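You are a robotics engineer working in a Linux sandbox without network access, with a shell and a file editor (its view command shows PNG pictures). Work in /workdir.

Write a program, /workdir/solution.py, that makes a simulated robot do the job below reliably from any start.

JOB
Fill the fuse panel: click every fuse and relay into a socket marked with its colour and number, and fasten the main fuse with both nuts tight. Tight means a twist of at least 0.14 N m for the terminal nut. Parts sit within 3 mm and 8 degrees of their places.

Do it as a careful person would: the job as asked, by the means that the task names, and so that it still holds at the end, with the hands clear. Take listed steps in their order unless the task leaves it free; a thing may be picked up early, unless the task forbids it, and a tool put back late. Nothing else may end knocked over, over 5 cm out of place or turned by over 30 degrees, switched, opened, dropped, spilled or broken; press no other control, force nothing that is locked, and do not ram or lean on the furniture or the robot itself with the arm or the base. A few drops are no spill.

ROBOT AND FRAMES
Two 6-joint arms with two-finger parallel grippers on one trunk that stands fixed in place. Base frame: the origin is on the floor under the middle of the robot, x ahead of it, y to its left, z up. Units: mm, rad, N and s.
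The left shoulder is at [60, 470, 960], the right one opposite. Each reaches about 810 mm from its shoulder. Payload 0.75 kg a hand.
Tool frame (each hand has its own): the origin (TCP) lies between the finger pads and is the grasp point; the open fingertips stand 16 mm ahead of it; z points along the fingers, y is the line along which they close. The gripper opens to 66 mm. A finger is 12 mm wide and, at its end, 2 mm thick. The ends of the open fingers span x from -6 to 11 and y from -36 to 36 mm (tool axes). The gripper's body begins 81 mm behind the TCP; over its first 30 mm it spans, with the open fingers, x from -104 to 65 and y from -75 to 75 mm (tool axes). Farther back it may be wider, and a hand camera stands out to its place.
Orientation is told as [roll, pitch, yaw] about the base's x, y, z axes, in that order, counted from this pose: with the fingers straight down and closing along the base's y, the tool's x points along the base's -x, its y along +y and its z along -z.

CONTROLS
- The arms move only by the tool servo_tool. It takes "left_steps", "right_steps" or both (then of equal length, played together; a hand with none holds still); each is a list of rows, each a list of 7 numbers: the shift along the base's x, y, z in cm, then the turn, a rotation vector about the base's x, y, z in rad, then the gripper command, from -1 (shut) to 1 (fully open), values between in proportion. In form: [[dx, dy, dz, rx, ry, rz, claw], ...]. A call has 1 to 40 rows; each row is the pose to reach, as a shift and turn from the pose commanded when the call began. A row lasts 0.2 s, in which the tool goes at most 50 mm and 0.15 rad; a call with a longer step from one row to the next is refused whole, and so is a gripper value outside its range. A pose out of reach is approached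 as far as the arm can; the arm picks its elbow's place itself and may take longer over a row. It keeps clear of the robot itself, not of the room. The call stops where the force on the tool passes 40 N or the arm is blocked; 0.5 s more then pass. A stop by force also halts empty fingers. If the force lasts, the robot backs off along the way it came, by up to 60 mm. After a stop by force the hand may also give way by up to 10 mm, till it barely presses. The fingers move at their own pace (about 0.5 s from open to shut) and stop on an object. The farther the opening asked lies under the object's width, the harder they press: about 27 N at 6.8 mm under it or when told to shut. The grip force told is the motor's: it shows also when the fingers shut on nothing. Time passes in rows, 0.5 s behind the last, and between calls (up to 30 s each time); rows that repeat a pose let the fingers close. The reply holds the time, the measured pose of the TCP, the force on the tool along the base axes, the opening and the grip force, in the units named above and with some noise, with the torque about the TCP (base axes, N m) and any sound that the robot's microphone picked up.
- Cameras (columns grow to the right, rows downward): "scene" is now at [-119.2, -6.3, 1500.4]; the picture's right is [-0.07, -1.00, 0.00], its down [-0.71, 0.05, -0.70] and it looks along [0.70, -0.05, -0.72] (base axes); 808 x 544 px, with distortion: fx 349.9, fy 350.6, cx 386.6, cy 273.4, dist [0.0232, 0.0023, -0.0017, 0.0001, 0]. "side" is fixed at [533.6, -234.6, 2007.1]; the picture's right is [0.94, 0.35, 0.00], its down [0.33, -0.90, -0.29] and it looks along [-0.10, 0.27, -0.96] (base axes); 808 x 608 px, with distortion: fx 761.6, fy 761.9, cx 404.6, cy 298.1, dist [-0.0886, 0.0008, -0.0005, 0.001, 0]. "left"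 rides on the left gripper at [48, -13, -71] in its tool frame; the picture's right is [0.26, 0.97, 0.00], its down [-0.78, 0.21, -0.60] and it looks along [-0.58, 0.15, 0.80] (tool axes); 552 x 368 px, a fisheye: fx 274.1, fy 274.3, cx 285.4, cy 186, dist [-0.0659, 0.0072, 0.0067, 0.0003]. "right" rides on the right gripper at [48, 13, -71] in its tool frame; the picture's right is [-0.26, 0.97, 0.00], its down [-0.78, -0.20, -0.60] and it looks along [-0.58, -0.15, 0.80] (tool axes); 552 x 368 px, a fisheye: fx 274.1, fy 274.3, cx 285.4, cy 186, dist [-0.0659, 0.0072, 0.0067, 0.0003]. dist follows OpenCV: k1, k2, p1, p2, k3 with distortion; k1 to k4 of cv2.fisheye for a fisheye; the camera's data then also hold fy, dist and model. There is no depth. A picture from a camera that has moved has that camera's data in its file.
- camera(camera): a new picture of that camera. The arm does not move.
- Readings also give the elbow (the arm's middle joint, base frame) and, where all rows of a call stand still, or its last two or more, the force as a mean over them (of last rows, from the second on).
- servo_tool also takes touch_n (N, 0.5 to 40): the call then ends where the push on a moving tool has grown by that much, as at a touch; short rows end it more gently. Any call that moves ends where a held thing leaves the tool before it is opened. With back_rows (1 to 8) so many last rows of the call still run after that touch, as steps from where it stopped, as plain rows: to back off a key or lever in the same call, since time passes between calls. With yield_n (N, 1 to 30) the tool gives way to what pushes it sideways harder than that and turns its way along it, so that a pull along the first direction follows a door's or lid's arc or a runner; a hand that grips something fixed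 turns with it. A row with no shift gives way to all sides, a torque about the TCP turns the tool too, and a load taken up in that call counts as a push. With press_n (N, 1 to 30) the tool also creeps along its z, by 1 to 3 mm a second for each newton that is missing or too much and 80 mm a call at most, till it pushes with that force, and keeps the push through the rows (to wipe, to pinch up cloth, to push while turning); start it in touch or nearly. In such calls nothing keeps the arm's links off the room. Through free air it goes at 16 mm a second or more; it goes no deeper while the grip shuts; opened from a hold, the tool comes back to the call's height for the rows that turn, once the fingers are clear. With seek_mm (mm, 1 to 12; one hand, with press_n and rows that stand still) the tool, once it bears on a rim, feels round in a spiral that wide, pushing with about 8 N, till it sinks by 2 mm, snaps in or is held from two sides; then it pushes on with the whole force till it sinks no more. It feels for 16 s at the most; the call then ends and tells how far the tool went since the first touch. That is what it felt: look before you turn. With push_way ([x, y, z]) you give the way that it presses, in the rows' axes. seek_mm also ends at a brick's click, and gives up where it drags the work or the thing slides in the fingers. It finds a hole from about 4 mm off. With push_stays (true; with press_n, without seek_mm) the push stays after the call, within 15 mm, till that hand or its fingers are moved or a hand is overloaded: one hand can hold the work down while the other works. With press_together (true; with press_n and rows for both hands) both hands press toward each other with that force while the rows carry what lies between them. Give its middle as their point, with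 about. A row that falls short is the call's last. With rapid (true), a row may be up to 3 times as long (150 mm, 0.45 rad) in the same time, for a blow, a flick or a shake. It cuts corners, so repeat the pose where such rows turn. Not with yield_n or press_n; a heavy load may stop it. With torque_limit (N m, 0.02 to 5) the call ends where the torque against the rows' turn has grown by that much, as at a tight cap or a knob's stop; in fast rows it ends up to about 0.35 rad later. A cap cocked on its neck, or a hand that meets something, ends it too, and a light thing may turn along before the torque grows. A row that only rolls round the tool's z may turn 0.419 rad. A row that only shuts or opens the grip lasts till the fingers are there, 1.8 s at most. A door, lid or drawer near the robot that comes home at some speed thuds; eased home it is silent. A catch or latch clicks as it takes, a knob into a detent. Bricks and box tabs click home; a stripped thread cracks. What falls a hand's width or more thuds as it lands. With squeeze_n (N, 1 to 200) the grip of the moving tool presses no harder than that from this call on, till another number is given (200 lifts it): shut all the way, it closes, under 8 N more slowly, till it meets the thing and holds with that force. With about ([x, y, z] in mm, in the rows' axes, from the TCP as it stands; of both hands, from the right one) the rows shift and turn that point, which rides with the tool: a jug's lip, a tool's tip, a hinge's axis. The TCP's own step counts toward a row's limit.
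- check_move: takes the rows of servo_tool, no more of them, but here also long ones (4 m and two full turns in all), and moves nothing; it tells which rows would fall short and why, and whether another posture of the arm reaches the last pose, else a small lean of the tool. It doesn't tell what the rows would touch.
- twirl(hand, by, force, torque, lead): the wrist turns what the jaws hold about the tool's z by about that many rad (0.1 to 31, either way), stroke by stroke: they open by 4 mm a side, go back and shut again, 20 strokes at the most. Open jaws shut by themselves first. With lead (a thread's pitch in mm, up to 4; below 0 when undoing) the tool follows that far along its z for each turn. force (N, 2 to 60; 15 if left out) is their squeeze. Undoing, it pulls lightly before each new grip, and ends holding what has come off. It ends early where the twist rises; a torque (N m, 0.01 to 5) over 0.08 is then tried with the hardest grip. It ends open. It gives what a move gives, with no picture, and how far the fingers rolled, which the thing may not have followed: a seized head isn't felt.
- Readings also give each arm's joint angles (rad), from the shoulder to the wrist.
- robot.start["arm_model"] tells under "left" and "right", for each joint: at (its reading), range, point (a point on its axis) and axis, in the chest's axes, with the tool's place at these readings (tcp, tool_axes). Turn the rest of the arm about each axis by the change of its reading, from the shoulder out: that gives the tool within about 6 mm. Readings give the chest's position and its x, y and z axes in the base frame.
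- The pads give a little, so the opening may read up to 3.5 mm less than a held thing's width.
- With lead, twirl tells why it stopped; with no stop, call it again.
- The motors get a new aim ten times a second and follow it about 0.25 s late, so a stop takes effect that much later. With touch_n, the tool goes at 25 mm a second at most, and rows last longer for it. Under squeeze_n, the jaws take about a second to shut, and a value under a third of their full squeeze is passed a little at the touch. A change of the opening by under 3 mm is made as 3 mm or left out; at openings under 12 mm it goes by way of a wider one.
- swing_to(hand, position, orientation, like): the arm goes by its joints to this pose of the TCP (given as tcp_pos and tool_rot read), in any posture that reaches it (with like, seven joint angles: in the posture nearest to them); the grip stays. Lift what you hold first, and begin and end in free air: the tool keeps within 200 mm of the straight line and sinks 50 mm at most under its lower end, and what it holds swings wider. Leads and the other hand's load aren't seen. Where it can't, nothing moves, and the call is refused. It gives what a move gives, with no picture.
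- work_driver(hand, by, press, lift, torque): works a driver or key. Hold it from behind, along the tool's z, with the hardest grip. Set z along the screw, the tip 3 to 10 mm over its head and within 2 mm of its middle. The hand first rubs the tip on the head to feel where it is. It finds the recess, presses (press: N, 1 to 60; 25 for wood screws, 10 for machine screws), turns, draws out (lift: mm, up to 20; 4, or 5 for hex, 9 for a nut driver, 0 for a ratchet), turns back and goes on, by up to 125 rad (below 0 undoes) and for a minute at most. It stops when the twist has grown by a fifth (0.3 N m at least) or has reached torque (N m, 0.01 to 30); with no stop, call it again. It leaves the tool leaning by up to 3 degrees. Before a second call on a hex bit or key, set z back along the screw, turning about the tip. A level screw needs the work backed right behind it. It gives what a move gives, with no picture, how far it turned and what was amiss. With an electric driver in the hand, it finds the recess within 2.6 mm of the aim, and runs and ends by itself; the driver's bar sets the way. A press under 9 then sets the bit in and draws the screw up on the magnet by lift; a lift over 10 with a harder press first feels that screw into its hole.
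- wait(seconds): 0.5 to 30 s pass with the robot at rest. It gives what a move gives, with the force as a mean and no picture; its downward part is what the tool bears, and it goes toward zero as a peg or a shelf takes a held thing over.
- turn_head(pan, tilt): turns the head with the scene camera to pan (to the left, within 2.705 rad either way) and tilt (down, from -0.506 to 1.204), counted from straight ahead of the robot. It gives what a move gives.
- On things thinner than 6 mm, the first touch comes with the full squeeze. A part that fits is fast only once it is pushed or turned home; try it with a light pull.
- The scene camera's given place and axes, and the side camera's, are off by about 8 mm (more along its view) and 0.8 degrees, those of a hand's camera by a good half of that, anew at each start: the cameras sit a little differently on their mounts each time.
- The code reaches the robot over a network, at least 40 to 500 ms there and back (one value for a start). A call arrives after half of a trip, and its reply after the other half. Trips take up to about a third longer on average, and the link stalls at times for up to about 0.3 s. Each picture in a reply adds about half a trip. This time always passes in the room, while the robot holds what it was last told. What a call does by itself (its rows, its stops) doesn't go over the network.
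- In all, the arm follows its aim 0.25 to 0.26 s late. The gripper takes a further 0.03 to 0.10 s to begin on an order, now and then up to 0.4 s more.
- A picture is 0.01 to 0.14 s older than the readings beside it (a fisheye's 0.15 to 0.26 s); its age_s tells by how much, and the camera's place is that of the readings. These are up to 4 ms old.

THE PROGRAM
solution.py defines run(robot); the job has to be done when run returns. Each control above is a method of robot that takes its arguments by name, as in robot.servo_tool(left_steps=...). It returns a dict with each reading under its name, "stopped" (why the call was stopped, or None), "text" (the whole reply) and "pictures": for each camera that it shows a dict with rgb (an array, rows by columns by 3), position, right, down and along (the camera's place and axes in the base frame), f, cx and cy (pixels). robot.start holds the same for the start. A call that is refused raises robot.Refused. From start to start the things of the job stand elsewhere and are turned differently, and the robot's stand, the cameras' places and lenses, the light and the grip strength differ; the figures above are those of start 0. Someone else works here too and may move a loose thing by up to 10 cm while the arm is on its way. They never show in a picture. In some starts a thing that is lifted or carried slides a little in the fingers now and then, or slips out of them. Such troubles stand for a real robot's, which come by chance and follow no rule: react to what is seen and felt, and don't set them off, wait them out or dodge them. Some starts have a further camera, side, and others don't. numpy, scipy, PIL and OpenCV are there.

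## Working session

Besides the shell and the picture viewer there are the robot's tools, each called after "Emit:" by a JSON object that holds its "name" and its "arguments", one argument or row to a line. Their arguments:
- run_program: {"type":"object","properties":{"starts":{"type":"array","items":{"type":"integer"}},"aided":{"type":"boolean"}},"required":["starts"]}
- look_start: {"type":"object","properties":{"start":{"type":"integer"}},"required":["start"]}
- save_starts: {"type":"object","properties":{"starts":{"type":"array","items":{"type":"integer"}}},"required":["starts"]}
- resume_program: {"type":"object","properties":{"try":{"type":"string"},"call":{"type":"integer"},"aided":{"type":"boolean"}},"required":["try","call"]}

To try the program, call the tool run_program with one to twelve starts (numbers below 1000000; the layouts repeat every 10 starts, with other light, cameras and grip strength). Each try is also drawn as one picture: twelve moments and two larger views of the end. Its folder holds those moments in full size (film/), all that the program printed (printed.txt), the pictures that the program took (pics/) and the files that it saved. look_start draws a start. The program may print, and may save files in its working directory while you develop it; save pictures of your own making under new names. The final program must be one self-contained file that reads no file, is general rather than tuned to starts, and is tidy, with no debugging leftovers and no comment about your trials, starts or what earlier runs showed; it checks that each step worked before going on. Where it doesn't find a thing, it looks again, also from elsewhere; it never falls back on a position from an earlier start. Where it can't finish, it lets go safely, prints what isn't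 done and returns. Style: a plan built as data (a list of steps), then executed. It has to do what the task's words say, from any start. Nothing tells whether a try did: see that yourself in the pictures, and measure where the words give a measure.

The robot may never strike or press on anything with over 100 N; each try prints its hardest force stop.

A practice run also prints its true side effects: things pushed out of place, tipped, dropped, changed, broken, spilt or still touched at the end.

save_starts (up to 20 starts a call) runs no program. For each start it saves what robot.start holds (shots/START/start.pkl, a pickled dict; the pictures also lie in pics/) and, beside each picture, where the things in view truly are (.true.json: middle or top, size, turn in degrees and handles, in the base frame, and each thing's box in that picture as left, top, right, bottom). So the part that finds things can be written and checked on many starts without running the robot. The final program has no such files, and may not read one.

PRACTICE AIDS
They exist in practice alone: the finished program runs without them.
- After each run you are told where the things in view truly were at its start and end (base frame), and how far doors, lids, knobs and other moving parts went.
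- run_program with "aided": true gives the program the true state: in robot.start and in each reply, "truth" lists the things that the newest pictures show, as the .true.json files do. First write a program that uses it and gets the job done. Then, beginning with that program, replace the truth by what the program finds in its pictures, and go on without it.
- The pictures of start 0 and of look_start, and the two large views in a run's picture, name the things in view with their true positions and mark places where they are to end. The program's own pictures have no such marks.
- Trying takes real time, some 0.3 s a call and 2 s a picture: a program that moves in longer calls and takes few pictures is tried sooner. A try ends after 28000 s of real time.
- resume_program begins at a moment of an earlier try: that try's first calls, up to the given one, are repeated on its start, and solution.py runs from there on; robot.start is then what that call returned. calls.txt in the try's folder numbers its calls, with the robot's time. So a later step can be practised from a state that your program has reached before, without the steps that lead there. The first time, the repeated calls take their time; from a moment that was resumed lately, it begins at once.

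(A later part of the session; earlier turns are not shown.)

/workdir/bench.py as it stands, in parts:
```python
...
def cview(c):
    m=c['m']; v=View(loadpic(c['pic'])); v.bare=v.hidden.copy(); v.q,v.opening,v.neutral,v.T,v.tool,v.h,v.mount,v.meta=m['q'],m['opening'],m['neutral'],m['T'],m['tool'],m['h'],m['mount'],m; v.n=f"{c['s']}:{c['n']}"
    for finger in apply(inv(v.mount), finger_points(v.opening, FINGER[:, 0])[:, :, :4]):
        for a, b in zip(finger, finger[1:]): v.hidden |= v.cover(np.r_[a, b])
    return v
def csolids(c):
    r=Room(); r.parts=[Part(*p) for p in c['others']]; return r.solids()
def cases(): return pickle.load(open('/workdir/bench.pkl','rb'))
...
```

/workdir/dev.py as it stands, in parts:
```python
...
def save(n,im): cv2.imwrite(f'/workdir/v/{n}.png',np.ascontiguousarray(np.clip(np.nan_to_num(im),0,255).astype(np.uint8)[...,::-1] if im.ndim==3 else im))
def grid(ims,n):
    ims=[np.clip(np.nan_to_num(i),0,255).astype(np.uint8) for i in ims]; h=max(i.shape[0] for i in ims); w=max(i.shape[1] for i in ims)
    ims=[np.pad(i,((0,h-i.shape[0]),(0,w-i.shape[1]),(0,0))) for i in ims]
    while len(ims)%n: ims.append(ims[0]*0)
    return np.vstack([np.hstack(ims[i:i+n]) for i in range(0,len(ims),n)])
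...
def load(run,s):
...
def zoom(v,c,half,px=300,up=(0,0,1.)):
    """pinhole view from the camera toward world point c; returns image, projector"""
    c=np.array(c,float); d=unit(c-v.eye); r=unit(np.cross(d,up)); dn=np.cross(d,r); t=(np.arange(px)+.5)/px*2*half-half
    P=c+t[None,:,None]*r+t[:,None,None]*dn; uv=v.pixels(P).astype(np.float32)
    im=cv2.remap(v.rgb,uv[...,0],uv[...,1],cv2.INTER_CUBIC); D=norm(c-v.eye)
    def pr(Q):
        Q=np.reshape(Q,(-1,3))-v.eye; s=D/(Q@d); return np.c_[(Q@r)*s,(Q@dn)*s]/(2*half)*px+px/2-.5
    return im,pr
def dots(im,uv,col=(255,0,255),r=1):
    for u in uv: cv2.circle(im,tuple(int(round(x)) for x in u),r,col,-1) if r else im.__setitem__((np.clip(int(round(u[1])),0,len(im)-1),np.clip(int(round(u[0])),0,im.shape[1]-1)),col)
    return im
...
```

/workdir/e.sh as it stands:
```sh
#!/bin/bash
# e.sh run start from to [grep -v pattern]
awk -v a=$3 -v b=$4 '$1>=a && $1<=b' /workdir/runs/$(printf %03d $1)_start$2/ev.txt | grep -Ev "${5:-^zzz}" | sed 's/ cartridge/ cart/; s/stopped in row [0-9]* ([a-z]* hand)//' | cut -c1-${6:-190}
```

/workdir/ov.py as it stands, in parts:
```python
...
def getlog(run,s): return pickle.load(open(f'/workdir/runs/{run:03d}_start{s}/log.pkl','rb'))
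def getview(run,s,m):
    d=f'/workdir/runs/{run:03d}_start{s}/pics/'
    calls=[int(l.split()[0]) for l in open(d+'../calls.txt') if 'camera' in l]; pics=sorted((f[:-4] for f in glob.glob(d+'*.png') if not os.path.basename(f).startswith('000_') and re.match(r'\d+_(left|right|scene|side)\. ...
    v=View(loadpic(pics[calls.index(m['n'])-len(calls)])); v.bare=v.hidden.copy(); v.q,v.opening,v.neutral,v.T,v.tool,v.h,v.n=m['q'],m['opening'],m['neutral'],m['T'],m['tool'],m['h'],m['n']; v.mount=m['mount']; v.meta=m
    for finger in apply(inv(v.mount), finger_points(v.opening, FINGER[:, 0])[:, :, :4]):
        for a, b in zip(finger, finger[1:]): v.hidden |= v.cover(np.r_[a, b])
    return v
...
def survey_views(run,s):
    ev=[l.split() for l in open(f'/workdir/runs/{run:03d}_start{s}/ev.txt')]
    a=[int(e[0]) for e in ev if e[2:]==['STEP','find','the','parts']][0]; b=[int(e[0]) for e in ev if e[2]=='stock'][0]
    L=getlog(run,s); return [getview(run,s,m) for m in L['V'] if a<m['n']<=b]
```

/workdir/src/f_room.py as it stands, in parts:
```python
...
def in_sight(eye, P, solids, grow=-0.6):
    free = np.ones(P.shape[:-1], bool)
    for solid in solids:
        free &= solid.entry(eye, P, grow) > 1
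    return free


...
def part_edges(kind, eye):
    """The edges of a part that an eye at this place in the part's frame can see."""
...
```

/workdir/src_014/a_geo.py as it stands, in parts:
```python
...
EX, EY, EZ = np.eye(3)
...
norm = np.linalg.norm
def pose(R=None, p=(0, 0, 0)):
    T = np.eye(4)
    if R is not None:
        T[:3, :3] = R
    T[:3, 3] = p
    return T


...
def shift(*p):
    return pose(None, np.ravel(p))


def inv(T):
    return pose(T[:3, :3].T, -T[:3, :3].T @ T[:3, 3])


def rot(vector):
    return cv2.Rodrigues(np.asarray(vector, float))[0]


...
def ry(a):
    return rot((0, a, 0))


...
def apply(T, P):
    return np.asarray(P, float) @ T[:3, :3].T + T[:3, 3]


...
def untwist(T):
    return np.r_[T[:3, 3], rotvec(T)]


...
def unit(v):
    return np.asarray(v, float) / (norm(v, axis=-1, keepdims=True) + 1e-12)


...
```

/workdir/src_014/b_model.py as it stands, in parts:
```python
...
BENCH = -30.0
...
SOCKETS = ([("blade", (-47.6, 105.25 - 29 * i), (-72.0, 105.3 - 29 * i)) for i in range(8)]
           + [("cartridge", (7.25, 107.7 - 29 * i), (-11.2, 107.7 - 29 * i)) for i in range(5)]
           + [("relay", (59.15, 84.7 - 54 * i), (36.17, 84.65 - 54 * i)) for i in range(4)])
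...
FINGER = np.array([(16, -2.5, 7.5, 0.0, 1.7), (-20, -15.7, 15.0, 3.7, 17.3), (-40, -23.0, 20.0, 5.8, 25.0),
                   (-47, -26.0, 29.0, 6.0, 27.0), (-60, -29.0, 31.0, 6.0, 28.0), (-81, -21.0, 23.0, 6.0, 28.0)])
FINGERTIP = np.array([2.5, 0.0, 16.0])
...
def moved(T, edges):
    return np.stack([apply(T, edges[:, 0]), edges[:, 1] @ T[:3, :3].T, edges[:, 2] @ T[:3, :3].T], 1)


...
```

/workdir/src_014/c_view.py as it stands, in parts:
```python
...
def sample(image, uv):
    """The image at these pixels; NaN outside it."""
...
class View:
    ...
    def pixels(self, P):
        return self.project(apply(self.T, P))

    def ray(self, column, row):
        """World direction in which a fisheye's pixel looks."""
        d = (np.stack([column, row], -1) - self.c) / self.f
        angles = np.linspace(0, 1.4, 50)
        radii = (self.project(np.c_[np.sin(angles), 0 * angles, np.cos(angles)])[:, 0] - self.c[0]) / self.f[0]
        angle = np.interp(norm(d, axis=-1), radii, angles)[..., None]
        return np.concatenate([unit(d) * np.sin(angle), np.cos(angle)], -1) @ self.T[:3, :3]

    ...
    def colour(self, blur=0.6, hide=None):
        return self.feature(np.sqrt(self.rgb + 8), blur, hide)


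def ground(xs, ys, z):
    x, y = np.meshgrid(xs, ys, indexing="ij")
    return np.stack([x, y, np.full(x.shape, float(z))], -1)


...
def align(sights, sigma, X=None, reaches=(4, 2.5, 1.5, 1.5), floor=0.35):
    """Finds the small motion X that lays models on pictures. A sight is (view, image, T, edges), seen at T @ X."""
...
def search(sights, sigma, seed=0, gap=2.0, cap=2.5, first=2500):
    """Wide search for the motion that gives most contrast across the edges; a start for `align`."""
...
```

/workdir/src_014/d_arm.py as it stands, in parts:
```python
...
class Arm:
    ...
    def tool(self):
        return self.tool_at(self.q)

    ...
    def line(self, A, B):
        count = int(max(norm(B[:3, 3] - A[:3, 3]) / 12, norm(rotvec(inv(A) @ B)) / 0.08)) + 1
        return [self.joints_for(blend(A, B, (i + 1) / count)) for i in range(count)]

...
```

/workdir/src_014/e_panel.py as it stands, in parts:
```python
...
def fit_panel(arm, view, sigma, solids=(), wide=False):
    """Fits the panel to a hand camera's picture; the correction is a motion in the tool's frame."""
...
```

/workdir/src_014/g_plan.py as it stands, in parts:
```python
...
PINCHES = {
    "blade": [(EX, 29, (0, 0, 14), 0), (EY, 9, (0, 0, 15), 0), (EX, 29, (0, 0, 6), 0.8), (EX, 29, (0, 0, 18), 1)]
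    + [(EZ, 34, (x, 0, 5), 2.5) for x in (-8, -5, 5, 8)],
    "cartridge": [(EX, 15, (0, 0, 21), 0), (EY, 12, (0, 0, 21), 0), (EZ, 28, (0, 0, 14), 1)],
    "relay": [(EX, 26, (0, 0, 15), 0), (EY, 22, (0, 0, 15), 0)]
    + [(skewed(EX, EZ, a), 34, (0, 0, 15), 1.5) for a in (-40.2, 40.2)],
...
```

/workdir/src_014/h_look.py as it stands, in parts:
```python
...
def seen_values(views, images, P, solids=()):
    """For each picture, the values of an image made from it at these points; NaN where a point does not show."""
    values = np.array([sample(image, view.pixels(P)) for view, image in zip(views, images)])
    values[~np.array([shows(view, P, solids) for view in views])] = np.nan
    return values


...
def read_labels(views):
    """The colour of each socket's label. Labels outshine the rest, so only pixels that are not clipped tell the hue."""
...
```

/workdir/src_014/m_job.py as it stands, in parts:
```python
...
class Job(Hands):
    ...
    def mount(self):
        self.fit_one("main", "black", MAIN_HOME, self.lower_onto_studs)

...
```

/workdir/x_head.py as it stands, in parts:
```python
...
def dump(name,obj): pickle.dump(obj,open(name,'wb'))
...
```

View /workdir/v/o.png

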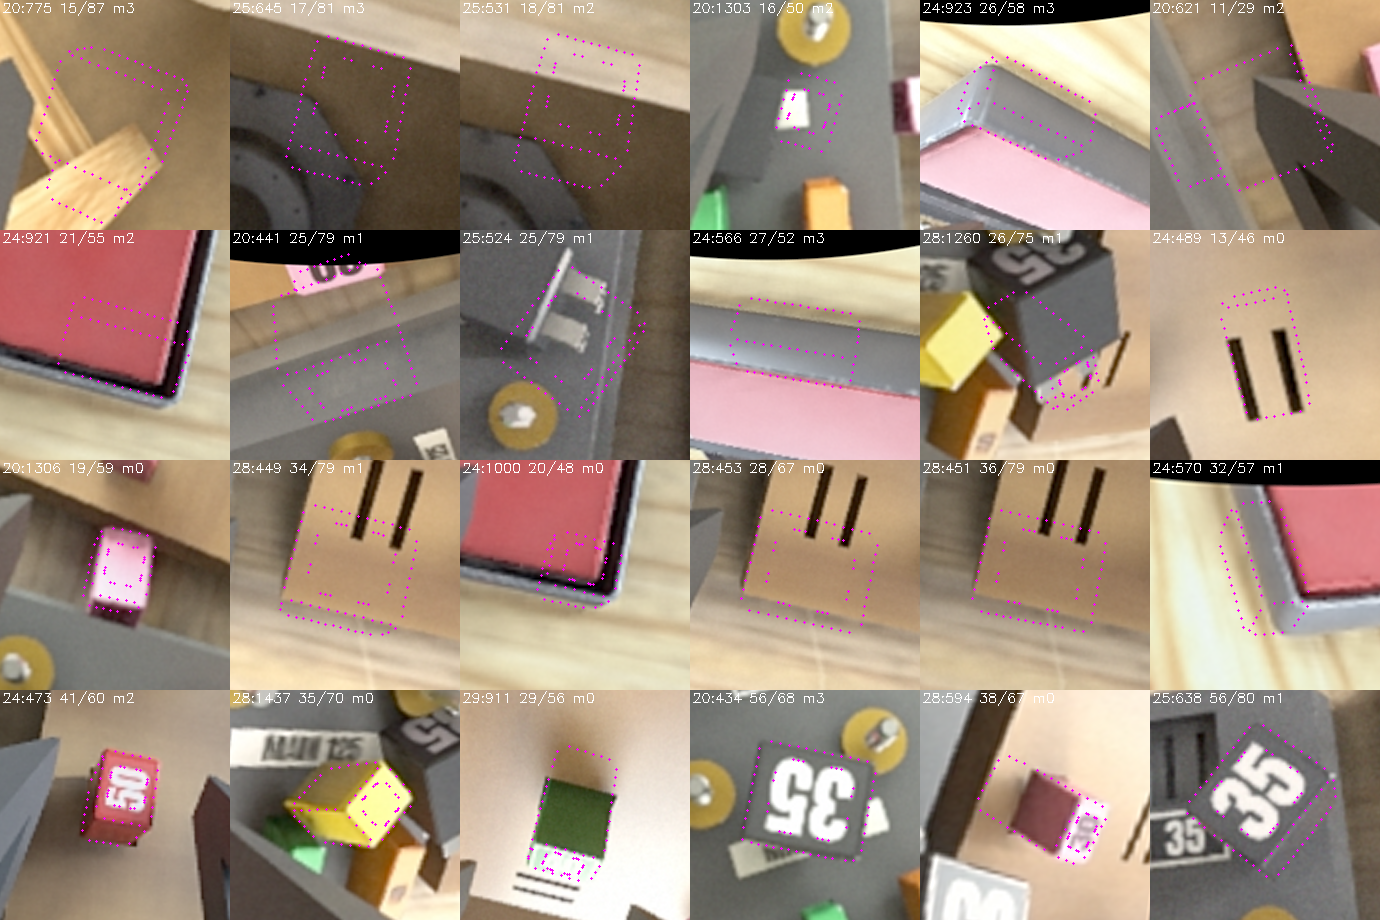

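```bash
cd /workdir && ./e.sh 14 24 60 135 "track|gauge|press|HEARD|grip|release" 150 | head -26; ./e.sh 14 24 470 515 "^zzz" 150 | head -24; echo; ./e.sh 14 25 505 526 "^zzz" 150
```

```text
115 257 detect green blade 1.24 -118,115,-25 -0.00,1.00,0.01
115 257 detect yellow blade 1.19 134,35,-25 0.00,1.00,0.00
115 257 detect blue blade 1.12 3,324,-25 0.00,1.00,0.01
115 257 detect orange blade 1.03,0.97 113,326,-27 0.00,1.00,-0.00
115 257 detect yellow blade 1.19 142,235,-25 -0.00,1.00,-0.00
115 257 detect red blade 1.20 -54,368,-26 0.01,1.00,0.00
115 257 detect green blade 1.19 124,91,-26 0.00,1.00,0.00
115 257 detect orange blade 0.97 -120,275,-25 -0.00,1.00,-0.00
115 257 detect red cart 1.03,0.88,0.81 216,502,-16 -0.00,0.00,1.00
115 257 detect yellow cart 0.82,0.77 35,-277,-12 0.00,0.00,1.00
115 257 detect green cart 0.79,0.76,0.75 -66,-214,-12 -0.00,0.01,1.00
115 257 detect red cart 0.88,0.81,0.79 48,-181,-16 0.00,0.00,1.00
115 257 undetected red cart 
115 257 detect black relay 0.97,0.97,0.92 -73,-261,0 0.00,0.00,1.00
115 257 detect white relay 1.22 41,-229,-1 0.00,-0.01,1.00
115 257 detect blue relay 1.06,1.02 -58,-166,1 -0.00,0.01,1.00
115 257 detect black relay 0.92,0.81,0.62 -12,-221,0 -0.03,-0.00,1.00
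115 257 detect black main 0.98 89,162,-4 -0.00,-0.00,1.00
115 257 detect brass nut 0.96,0.93,0.90 89,-266,-2 0.03,-0.05,1.00
115 257 detect brass nut 0.90,0.85,0.82 97,-205,-3 -0.06,0.08,1.00
115 257 detect red cart 0.76 -14,-218,-22 0.00,1.00,-0.00
115 257 stock 32 ['-2,210', '-59,-400'] []
115 257 STEP click a blade into socket 8
115 257 pick orange blade left 29 -120,275,-25 lean42h az82 sl110 -> -48,-98,-7 lean48l az90 last
133 311 STEP click a blade into socket 7
133 311 pick green blade left 29 -118,115,-25 lean18h az93 sl56 -> -54,222,-6 lean18h az75 
471 1127 track red cart 45/75 2.7,-1.8,0.2 -0.5,0.0,1.7 
473 1129 track red cart 54/75 -0.2,0.1,0.7 -0.2,-0.2,2.8 
476 1134 grip op 10.9 F 29.2 51.9,-182.6,-7.3
478 1136 gauge red cart 16/16 17/17 n2 0.2,0.5,-1.2 -0.4,-0.8,-0.7 op 10.9 
481 1141 gauge red cart 15/16 18/20 n2 0.1,0.2,-0.2 -0.1,-0.2,-0.3 op 10.9 panel 142/155 0.5,0.4,0.1
483 1150 HEARD snap
484 1152 press red cart lean49h az179 1.4,0.7,11.2 -0.1,-0.1,0.1 => 1.5,-3.4,-5.5 -1.4,-3.0,-0.2 CLICK F -3,2,1 sank
484 1152 release red cart 8.7,-11.7,-16.5 -4.7,2.2,179.7 F -1.7,1.5,0.6
486 1155 STEP click a cart into socket 12
486 1155 pick red cart right 15 -14,-218,-22 lean3h az-5 sl21 -> -95,-105,-24 lean3h az180 
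489 1170 TRACKFAIL red cart 27/75 0.6,-1.5,-2.3 0.0,0.0,-4.1 
489 1170 undetected red cart 
489 1170 FIND red cart -14,-218,-22
493 1177 track yellow cart 44/75 -1.7,0.6,-0.1 -0.0,-0.0,0.8 
493 1177 track green cart 45/75 -4.1,1.4,0.1 -0.4,0.0,4.0 
493 1177 track brass nut 60/71 -1.9,0.7,-0.0 -0.8,4.1,0.3 panel 35/35 -0.8,0.5,0.1
493 1177 undetected red cart 
493 1177 undetected red cart 
493 1177 stock 2 ['-0,209', '-59,-400'] ['red cart']
505 1198 undetected red cart 0.43
505 1198 undetected red cart 0.58
505 1198 stock 6 ['-0,209', '-59,-400'] ['red cart']

505 1206 STEP click a relay into socket 17
505 1206 pick black relay right 34 -76,-273,-3 lean46h az-123 sl15 -> 59,-77,-3 lean45h az-130 last
508 1216 track black relay 45/78 0.6,2.6,1.8 0.2,-0.1,-0.0 panel 36/36 0.1,-0.8,-0.8
510 1217 track black relay 46/78 -0.2,0.5,1.2 0.1,-0.0,-0.0 
512 1220 grip op 31.6 F 32.8 -75.5,-272.0,-0.7
514 1222 gauge black relay 27/57 51/57 n10 -4.0,-1.1,-0.2 -0.3,14.5,3.5 op 31.6 panel 36/36 -0.1,-0.9,-0.8
514 1222 put black relay 30,-105,12 lean30h az-160
518 1235 gauge black relay 24/33 30/33 n2 -0.0,-0.0,-0.1 -0.1,-0.0,0.3 op 31.6 panel 244/287 0.0,0.1,0.4
520 1238 release black relay 30.4,-105.7,9.9 -0.2,0.0,-30.0 F -0.3,1.2,3.1
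522 1241 pick black relay right 34 30,-106,24 lean45h az-160 sl41 -> 59,-77,-3 lean45h az-130 last
524 1242 TRACKFAIL black relay 36/78 -1.6,4.5,-0.2 -0.0,0.1,4.2 panel 195/256 -0.7,-0.1,0.4
524 1242 undetected black relay 0.65
524 1242 FIND black relay 30,-106,24
```

```bash
cd /workdir && cat > t43.py <<'E'
from ov import *
def cal_views(run,s):
    ev=[l.split() for l in open(f'/workdir/runs/{run:03d}_start{s}/ev.txt')]
    a=[int(e[0]) for e in ev if e[2:]==['STEP','find','the','parts']][0]
    L=getlog(run,s); V=[getview(run,s,m) for m in L['V'] if m['n']<=a]; out=[]
    for h in('left','right'):
        W=[v for v in V if v.h==h]; n=[m['neutral'] for m in L['V'] if m['h']==h and m['neutral'] is not None][0]
        for v in W:
            v.neutral=n; f=fit_panel(type('A',(),dict(mount=v.mount)),v,[14]*3+[.04]*3,wide=True)
            if f.support>.6: v.T=inv(v.tool@inv(f.X)@v.mount); out.append(v)
    return out
if __name__=='__main__':
  rows=[]
  for run,s in [(14,20),(14,24),(14,25),(14,26),(14,27),(14,28),(14,29),(13,1),(13,2),(13,4)]:
    V=cal_views(run,s); pickle.dump([(v.n,v.T) for v in V],open(f'v/cal{s}.pkl','wb'))
    patch = ground(np.linspace(-5.5, 5.5, 16), np.linspace(-9.5, 9.5, 26), 0); cols=read_labels(V); txt=[]; ims=[]
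    for (_,_,label),col in zip(SOCKETS,cols):
        raw = seen_values(V, [view.rgb for view in V], patch + (*label, 0)); rgb = raw / np.array([view.neutral for view in V])[:, None, None]
        mean = rgb[raw.max(-1) < 240].mean(0); h,sa,va=cv2.cvtColor(mean[None, None], cv2.COLOR_RGB2HSV)[0, 0]; txt.append(f'{col[:2]}{h:.0f}/{sa:.2f}')
        big=seen_values(V,[v.rgb for v in V],ground(np.linspace(9,-9,54),np.linspace(13,-13,78),0)+(*label,0)); ims.append(np.nanmedian(big,0))
    print(s,len(V),' '.join(txt)); rows+=ims
  save('o',grid(rows,17))
E
python t43.py 2>&1 | grep -v -i warn
```

```text
20 19 gr131/0.37 ye53/0.56 bl218/0.48 or30/0.56 ye54/0.53 re4/0.49 gr134/0.42 or29/0.49 pi333/0.25 ye54/0.54 gr133/0.40 pi330/0.24 re3/0.50 bl256/0.01 wh247/0.01 bl218/0.50 bl229/0.02
24 18 gr123/0.31 ye51/0.41 bl204/0.23 or35/0.48 ye52/0.44 re8/0.47 gr128/0.38 or35/0.49 re354/0.18 ye51/0.46 gr127/0.37 re351/0.18 re7/0.48 bl41/0.07 wh41/0.10 bl201/0.22 bl47/0.06
25 18 gr130/0.37 ye54/0.51 bl214/0.33 or31/0.55 ye55/0.53 re5/0.51 gr130/0.34 or30/0.49 pi337/0.21 ye54/0.53 gr130/0.35 pi333/0.21 re5/0.52 bl42/0.03 wh45/0.04 bl213/0.37 bl50/0.02
26 18 gr128/0.30 ye51/0.59 bl218/0.44 or28/0.63 ye52/0.63 re4/0.50 gr133/0.34 or28/0.61 pi338/0.30 ye51/0.64 gr132/0.34 pi334/0.30 re3/0.50 bl47/0.01 wh74/0.02 bl218/0.49 bl190/0.02
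27 19 gr135/0.35 ye57/0.47 bl217/0.41 or33/0.50 ye57/0.41 re3/0.43 gr136/0.33 or32/0.41 pi320/0.17 ye56/0.47 gr135/0.37 pi319/0.17 re3/0.48 bl220/0.03 wh221/0.04 bl216/0.43 bl217/0.02
28 18 gr128/0.34 ye52/0.56 bl214/0.38 or32/0.52 ye53/0.48 re5/0.51 gr130/0.36 or32/0.49 pi337/0.20 ye52/0.52 gr130/0.37 pi336/0.20 re5/0.53 bl28/0.04 wh30/0.05 bl213/0.32 bl35/0.04
29 19 gr129/0.33 ye54/0.58 bl216/0.38 or30/0.53 ye55/0.50 re5/0.49 gr132/0.38 or32/0.49 pi334/0.23 ye55/0.56 gr131/0.37 pi332/0.22 re4/0.50 bl69/0.02 wh77/0.02 bl216/0.45 bl133/0.01
1 18 gr124/0.30 ye50/0.63 bl218/0.42 or27/0.64 ye51/0.64 re4/0.53 gr129/0.33 or27/0.60 pi341/0.32 ye50/0.65 gr127/0.33 pi338/0.31 re5/0.52 bl34/0.06 wh42/0.06 bl217/0.49 bl48/0.03
2 18 gr126/0.25 ye51/0.62 bl218/0.39 or28/0.64 ye53/0.66 re3/0.44 gr134/0.31 or28/0.61 pi338/0.30 ye51/0.63 gr130/0.28 pi335/0.30 re4/0.44 bl45/0.02 wh60/0.02 bl218/0.44 bl193/0.02
4 18 gr128/0.29 ye54/0.46 bl211/0.30 or35/0.47 ye55/0.43 re6/0.42 gr133/0.33 or36/0.44 pi342/0.17 ye53/0.45 gr130/0.31 pi335/0.16 re5/0.44 bl32/0.03 wh36/0.04 bl208/0.28 bl88/0.01
```

View /workdir/v/o.png

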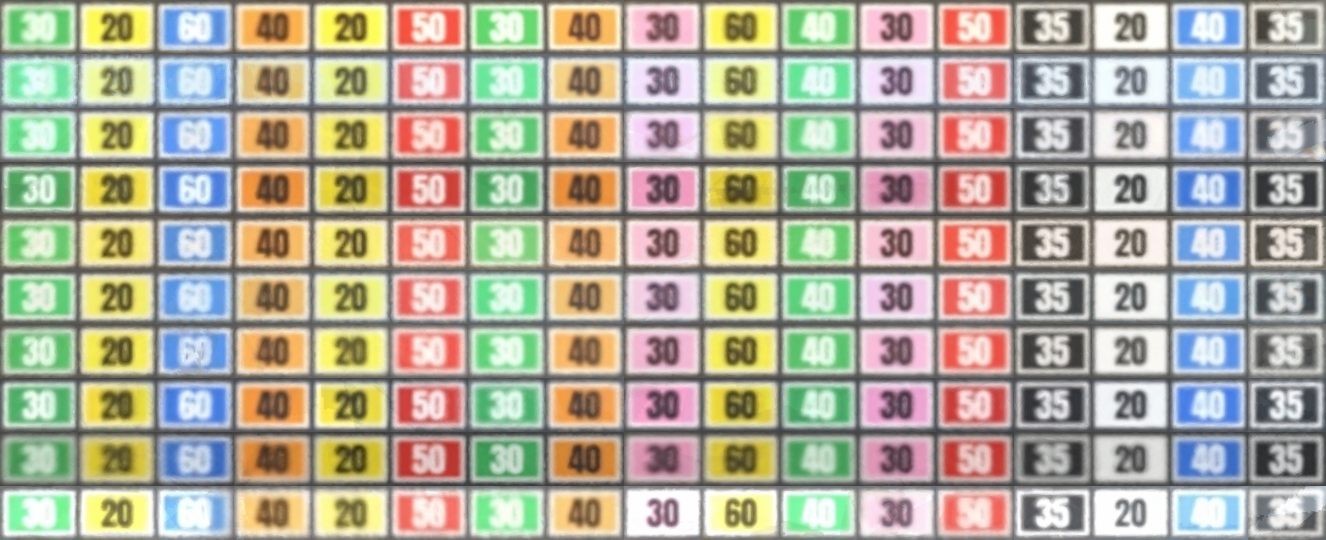

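```bash
cd /workdir && cat > t44.py <<'E'
from ov import *
V=[v for v in survey_views(14,24) if v.h=='right']; print(len(V),V[0].neutral)
save('o',grid([cv2.resize(v.rgb,None,fx=.6,fy=.6,interpolation=cv2.INTER_AREA) for v in V],4))
for run,s in [(14,20),(14,24),(14,25),(14,26),(14,27),(14,28),(14,29),(13,1),(13,2),(13,4)]:
    L=getlog(run,s); M={m['n']:m for m in L['V']}; out=[]
    for h in('left','right'):
        W=[]
        for n,T in pickle.load(open(f'v/cal{s}.pkl','rb')):
            if M[n]['h']==h: v=getview(run,s,M[n]); v.T=T; W.append(v)
        neutral=[m['neutral'] for m in L['V'] if m['h']==h and m['neutral'] is not None][0]
        raw=seen_values(W,[v.rgb for v in W],ground(np.linspace(-4,4,16),np.linspace(-21,21,60),0)+(-14.7,-73,0)); ok=raw.max(-1)<240; m=raw[ok].mean(0)
        out.append(f'{h} panel {neutral.round()} main {m.round()} n{ok.sum()} ratio {(m/neutral/(m/neutral)[1]).round(2)}')
    print(s,*out)
E
python t44.py 2>&1 | grep -v -i warn
```

```text
16 [ 95.7959   101.80762  113.396484]
20 left panel [96. 98. 92.] main [189. 190. 177.] n1981 ratio [1.02 1.   0.99] right panel [90. 85. 78.] main [151. 141. 126.] n3368 ratio [1.01 1.   0.97]
24 left panel [107. 120. 136.] main [167. 180. 188.] n1102 ratio [1.04 1.   0.92] right panel [ 96. 102. 113.] main [184. 189. 192.] n4079 ratio [1.03 1.   0.91]
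25 left panel [101. 105. 111.] main [186. 189. 192.] n2742 ratio [1.02 1.   0.96] right panel [92. 89. 90.] main [178. 172. 164.] n5451 ratio [1.01 1.   0.95]
26 left panel [79. 81. 82.] main [165. 167. 163.] n1991 ratio [1.01 1.   0.96] right panel [66. 65. 65.] main [169. 168. 163.] n4582 ratio [0.99 1.   0.97]
27 left panel [101.  95.  86.] main [197. 186. 171.] n4152 ratio [1.   1.   1.01] right panel [92. 86. 81.] main [178. 170. 158.] n4171 ratio [0.99 1.   0.99]
28 left panel [93. 93. 93.] main [197. 193. 185.] n3273 ratio [1.03 1.   0.96] right panel [ 86.  94. 100.] main [171. 180. 180.] n4712 ratio [1.03 1.   0.94]
29 left panel [88. 87. 86.] main [192. 190. 180.] n2419 ratio [1.   1.   0.96] right panel [80. 80. 80.] main [173. 173. 168.] n5426 ratio [0.99 1.   0.97]
1 left panel [78. 80. 86.] main [173. 173. 173.] n2868 ratio [1.03 1.   0.94] right panel [63. 67. 72.] main [123. 128. 128.] n3930 ratio [1.02 1.   0.93]
2 left panel [73. 75. 76.] main [173. 175. 171.] n3824 ratio [1.01 1.   0.96] right panel [64. 63. 63.] main [160. 159. 156.] n5500 ratio [0.99 1.   0.98]
4 left panel [128. 133. 139.] main [198. 202. 201.] n798 ratio [1.02 1.   0.95] right panel [97. 96. 96.] main [190. 187. 180.] n4483 ratio [1.   1.   0.96]
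```

View /workdir/v/o.png

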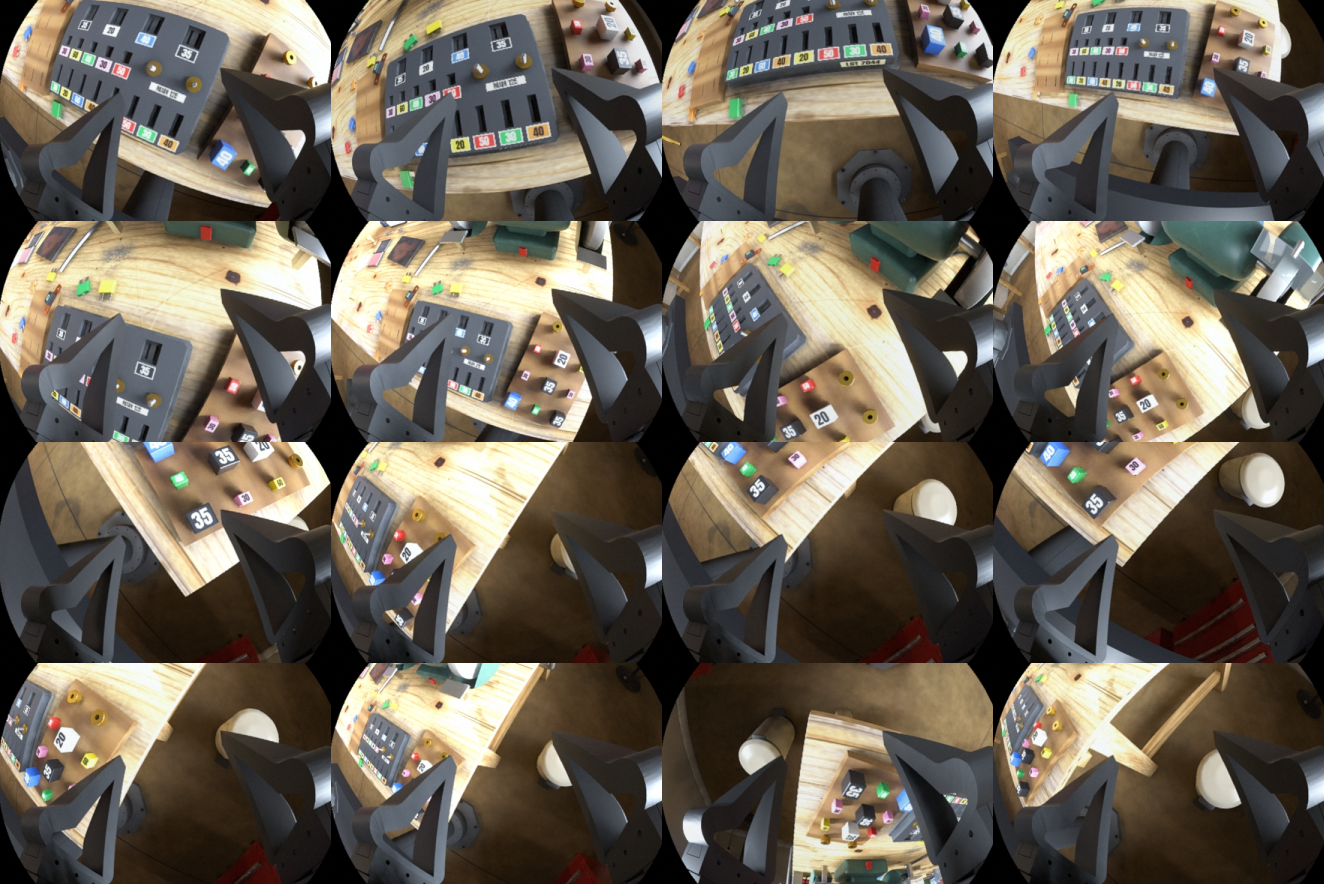

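```bash
cd /workdir && cat > t45.py <<'E'
from ov import *
ims=[]
for run,s in [(14,20),(14,24),(14,27),(14,29)]:
    V=survey_views(run,s); xs=np.arange(300,-200,-1.5); ys=np.arange(560,-420,-1.5); P=ground(xs,ys,BENCH); acc=[]
    for v in V:
        im=v.rgb.copy(); im[v.hidden]=np.nan; x=sample(im,v.pixels(P)); d=P-v.eye; x[(apply(v.T,P)[...,2]<10)|(-unit(d)[...,2]<.5)|(norm(d,axis=-1)>330)]=np.nan; acc.append(x)
    im=np.ascontiguousarray(np.nan_to_num(np.nanmedian(acc,0)))
    for y in range(-400,560,100): k=int((560-y)/1.5); cv2.line(im,(k,0),(k,333),(0,255,255),1); cv2.putText(im,str(y),(k+2,12),0,.4,(255,0,255),1)
    for x in range(-100,300,100): k=int((300-x)/1.5); cv2.line(im,(0,k),(653,k),(0,255,255),1); cv2.putText(im,str(x),(2,k-2),0,.4,(255,0,255),1)
    ims.append(im)
save('o',grid(ims,2))
E
python t45.py 2>&1 | grep -v -i warn
```

```text
  im=np.ascontiguousarray(np.nan_to_num(np.nanmedian(acc,0)))
```

View /workdir/v/o.png

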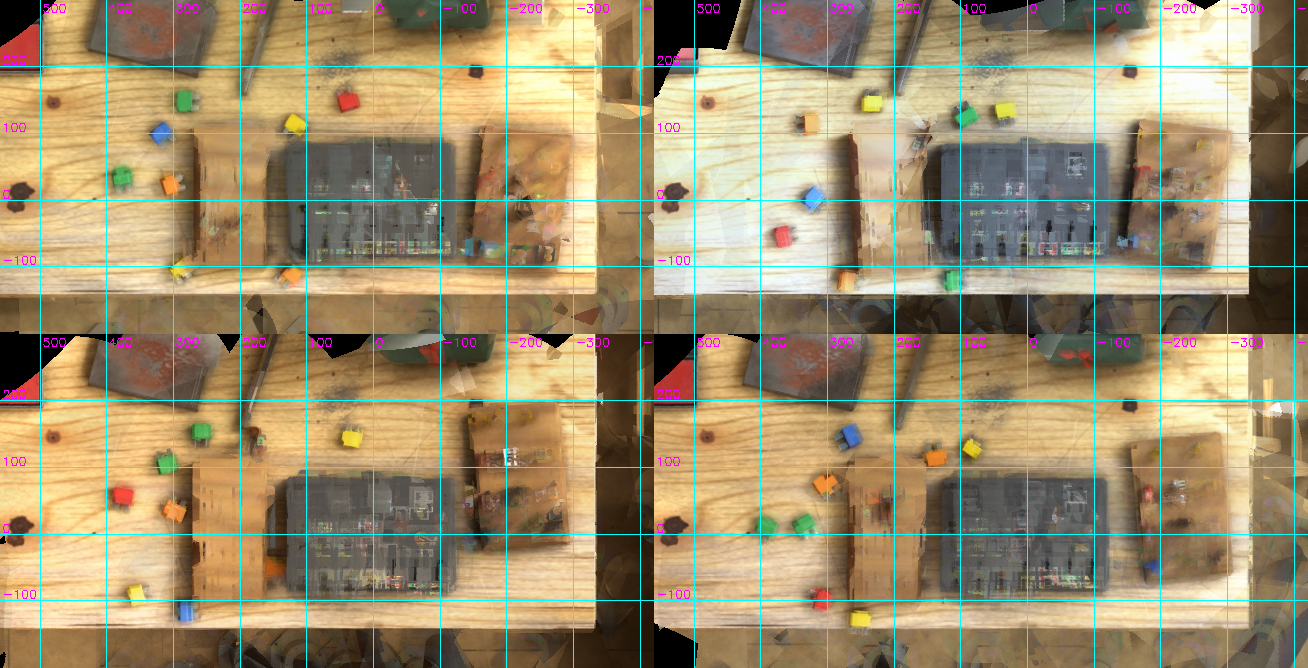

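```bash
cd /workdir && cat > t46.py <<'E'
from bench import *
import collections
def past_fingers(view,P):
    eye, Q = (apply(inv(view.tool), X) for X in (view.eye, P))
    x, y, z = np.moveaxis(Q[:, None] + (eye - Q)[:, None] * np.linspace(0.005, 0.7, 40)[:, None], -1, 0)
    x0, x1, y0, y1 = (np.interp(-z, -FINGER[:, 0], FINGER[:, k]) for k in range(1, 5))
    y = np.abs(y) - view.opening / 2
    return ~((z < 17) & (x > x0 - 1) & (x < x1 + 1) & (y > y0 - 0.8) & (y < y1 + 1)).any(1)
def fit_held(kind,T,v,sol,frame,sigma,wide=True):
    F=inv(T)@frame; e=part_edges(kind,apply(inv(T),v.eye)); P=apply(T,e[:,0]); e=e[in_sight(v.eye,P,sol)&past_fingers(v,P)]
    if not hasattr(v,'img'): h,v.hidden=v.hidden,v.bare; v.img=v.colour(); v.hidden=h
    sights=[(v,v.img,v.T@T@F,moved(inv(F),e))]
    starts=[None]+([search(sights,sigma,first=1200,cap=CAP)] if wide and len(e) else [])
    fit=max((align(sights,sigma,X,reaches=(3,2,1.5,1.5),floor=.2) for X in starts),key=lambda f:f.good); fit.e=e
    return frame@fit.X@inv(frame)@T,fit
CAP=1.5
def carries():
    out=[]
    for c in cases():
        if c['type']!='held': continue
        if c['k']==1: out.append([])
        if out and (not out[-1] or out[-1][-1]['s']==c['s'] and out[-1][-1]['kind']==c['kind']): out[-1].append(c)
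    return [x for x in out if x]
def snap(H,kind,width):
    best=None
    for axis,w,mid,_ in PINCHES[kind]:
        if w!=width: continue
        a=H[:3,:3]@axis; a=a*np.sign(a[1])
        if best is None or a[1]>best[0][1]: best=(a,mid)
    a,mid=best
    if kind=='nut': return H
    F=shift(FINGERTIP); H=F@pose(rot(np.cross(a,EY)))@inv(F)@H
    return shift(0,-apply(H,mid)[1],0)@H
if __name__=='__main__':
  R=[]; t=time.time()
  for car in carries():
    if car[0]['kind'] not in sys.argv[1].split(','): continue
    H=snap(inv(car[0]['m']['tool'])@car[0]['T'],car[0]['kind'],car[0]['width'])
    for c in car[:7]:
        v=cview(c); sol=csolids(c); ray=FINGERTIP-v.mount[:3,3]; frame=v.tool@pose(ry(np.arctan2(ray[0],ray[2])),FINGERTIP)
        def fitted(turn,doubt): return fit_held(c['kind'],frame@pose(ry(turn))@inv(frame)@v.tool@H,v,sol,frame,doubt)
        T,f=fitted(0,(2,.2,.3,.006,.02,.008))
        T2,f2=max((fitted(a,(3,.3,2,.01,.12,.015)) for a in(0,-.3,.3)),key=lambda r:r[1].support)
        R.append(dict(c=c,T=T,f=(f.good,f.seen),T2=T2,f2=(f2.good,f2.seen),d=untwist(inv(frame)@T@inv(v.tool@H)@frame),d2=untwist(inv(frame)@T2@inv(v.tool@H)@frame),e=f.e,e2=f2.e))
        if f2.support>f.support+.17 and f2.good>f.good: T=T2; R[-1]['slid']=1
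        H=inv(v.tool)@T
  pickle.dump(R,open('v/held.pkl','wb')); print(len(R),time.time()-t)
  for key in sorted({(r['c']['kind'],r['c']['colour']) for r in R}):
    X=[r for r in R if (r['c']['kind'],r['c']['colour'])==key]; s=[r['f'][0]/max(r['f'][1],1) for r in X]; g=[r['f2'][0]/max(r['f2'][1],1)-a for r,a in zip(X,s)]
    print(key,len(X),'support',np.percentile(s,(0,5,25,50)).round(2),'good',np.percentile([r['f'][0] for r in X],(5,50)),'gain',np.percentile(g,(50,90,97,100)).round(2),'depth2',np.percentile([r['d2'][2] for r in X],(16,50,84)).round(1),'lat',np.percentile([abs(r['d'][0]) for r in X if r['c']['k']>1 and not r['c']['pressed']],(50,90,100)).round(1))
  R.sort(key=lambda r:r['f'][0]/max(r['f'][1],1)-r['f2'][0]/max(r['f2'][1],1)); ims=[]
  for r in R[:12]:
    c=r['c']; v=cview(c)
    for T,f,e,d in((r['T'],r['f'],r['e'],r['d']),(r['T2'],r['f2'],r['e2'],r['d2'])):
        im,pr=zoom(v,apply(r['T'],(0,0,12)),27,230,up=-v.T[1,:3]); im=255*(np.clip(im,0,255)/255)**.7; dots(im,pr(apply(T,e[:,0])),r=1); cv2.putText(im,f"{v.n} k{c['k']}p{c['pressed']} {f[0]}/{f[1]}",(2,12),0,.45,(255,255,255),1); cv2.putText(im,f"{d[0]:.1f} {d[2]:.1f} {np.degrees(d[4]):.0f}",(2,222),0,.45,(255,255,255),1); ims.append(im)
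  save('o',grid(ims,6))
E
python t46.py relay,cartridge
```

```text
229 40.033283948898315
('cartridge', 'green') 15 support [0.71 0.71 0.73 0.78] good [22.1 28. ] gain [0.05 0.16 0.24 0.28] depth2 [-2.5 -0.4  0.7] lat [0.1 0.3 0.4]
('cartridge', 'pink') 40 support [0.65 0.77 0.81 0.86] good [26.95 35.  ] gain [0.04 0.1  0.12 0.27] depth2 [-0.   1.   2.3] lat [0.  0.2 0.3]
('cartridge', 'red') 37 support [0.35 0.39 0.59 0.83] good [13.8 32. ] gain [0.05 0.21 0.32 0.37] depth2 [-2.3 -0.3  1.5] lat [0.  0.1 0.3]
('cartridge', 'yellow') 19 support [0.67 0.79 0.84 0.88] good [25.9 33. ] gain [0.03 0.15 0.17 0.2 ] depth2 [-0.4  0.7  2.3] lat [0.1 0.3 0.8]
('relay', 'black') 82 support [0.41 0.64 0.72 0.78] good [43. 50.] gain [0.02 0.07 0.11 0.44] depth2 [-1.2 -0.5  0.3] lat [0.1 0.3 0.5]
('relay', 'blue') 12 support [0.71 0.71 0.74 0.77] good [38.55 47.5 ] gain [0.07 0.15 0.16 0.16] depth2 [-0.2  0.7  1.2] lat [0.2 0.3 0.3]
('relay', 'white') 24 support [0.59 0.64 0.71 0.75] good [36.15 44.  ] gain [0.1  0.22 0.24 0.25] depth2 [0.5 1.3 2.4] lat [0.1 0.2 0.8]
```

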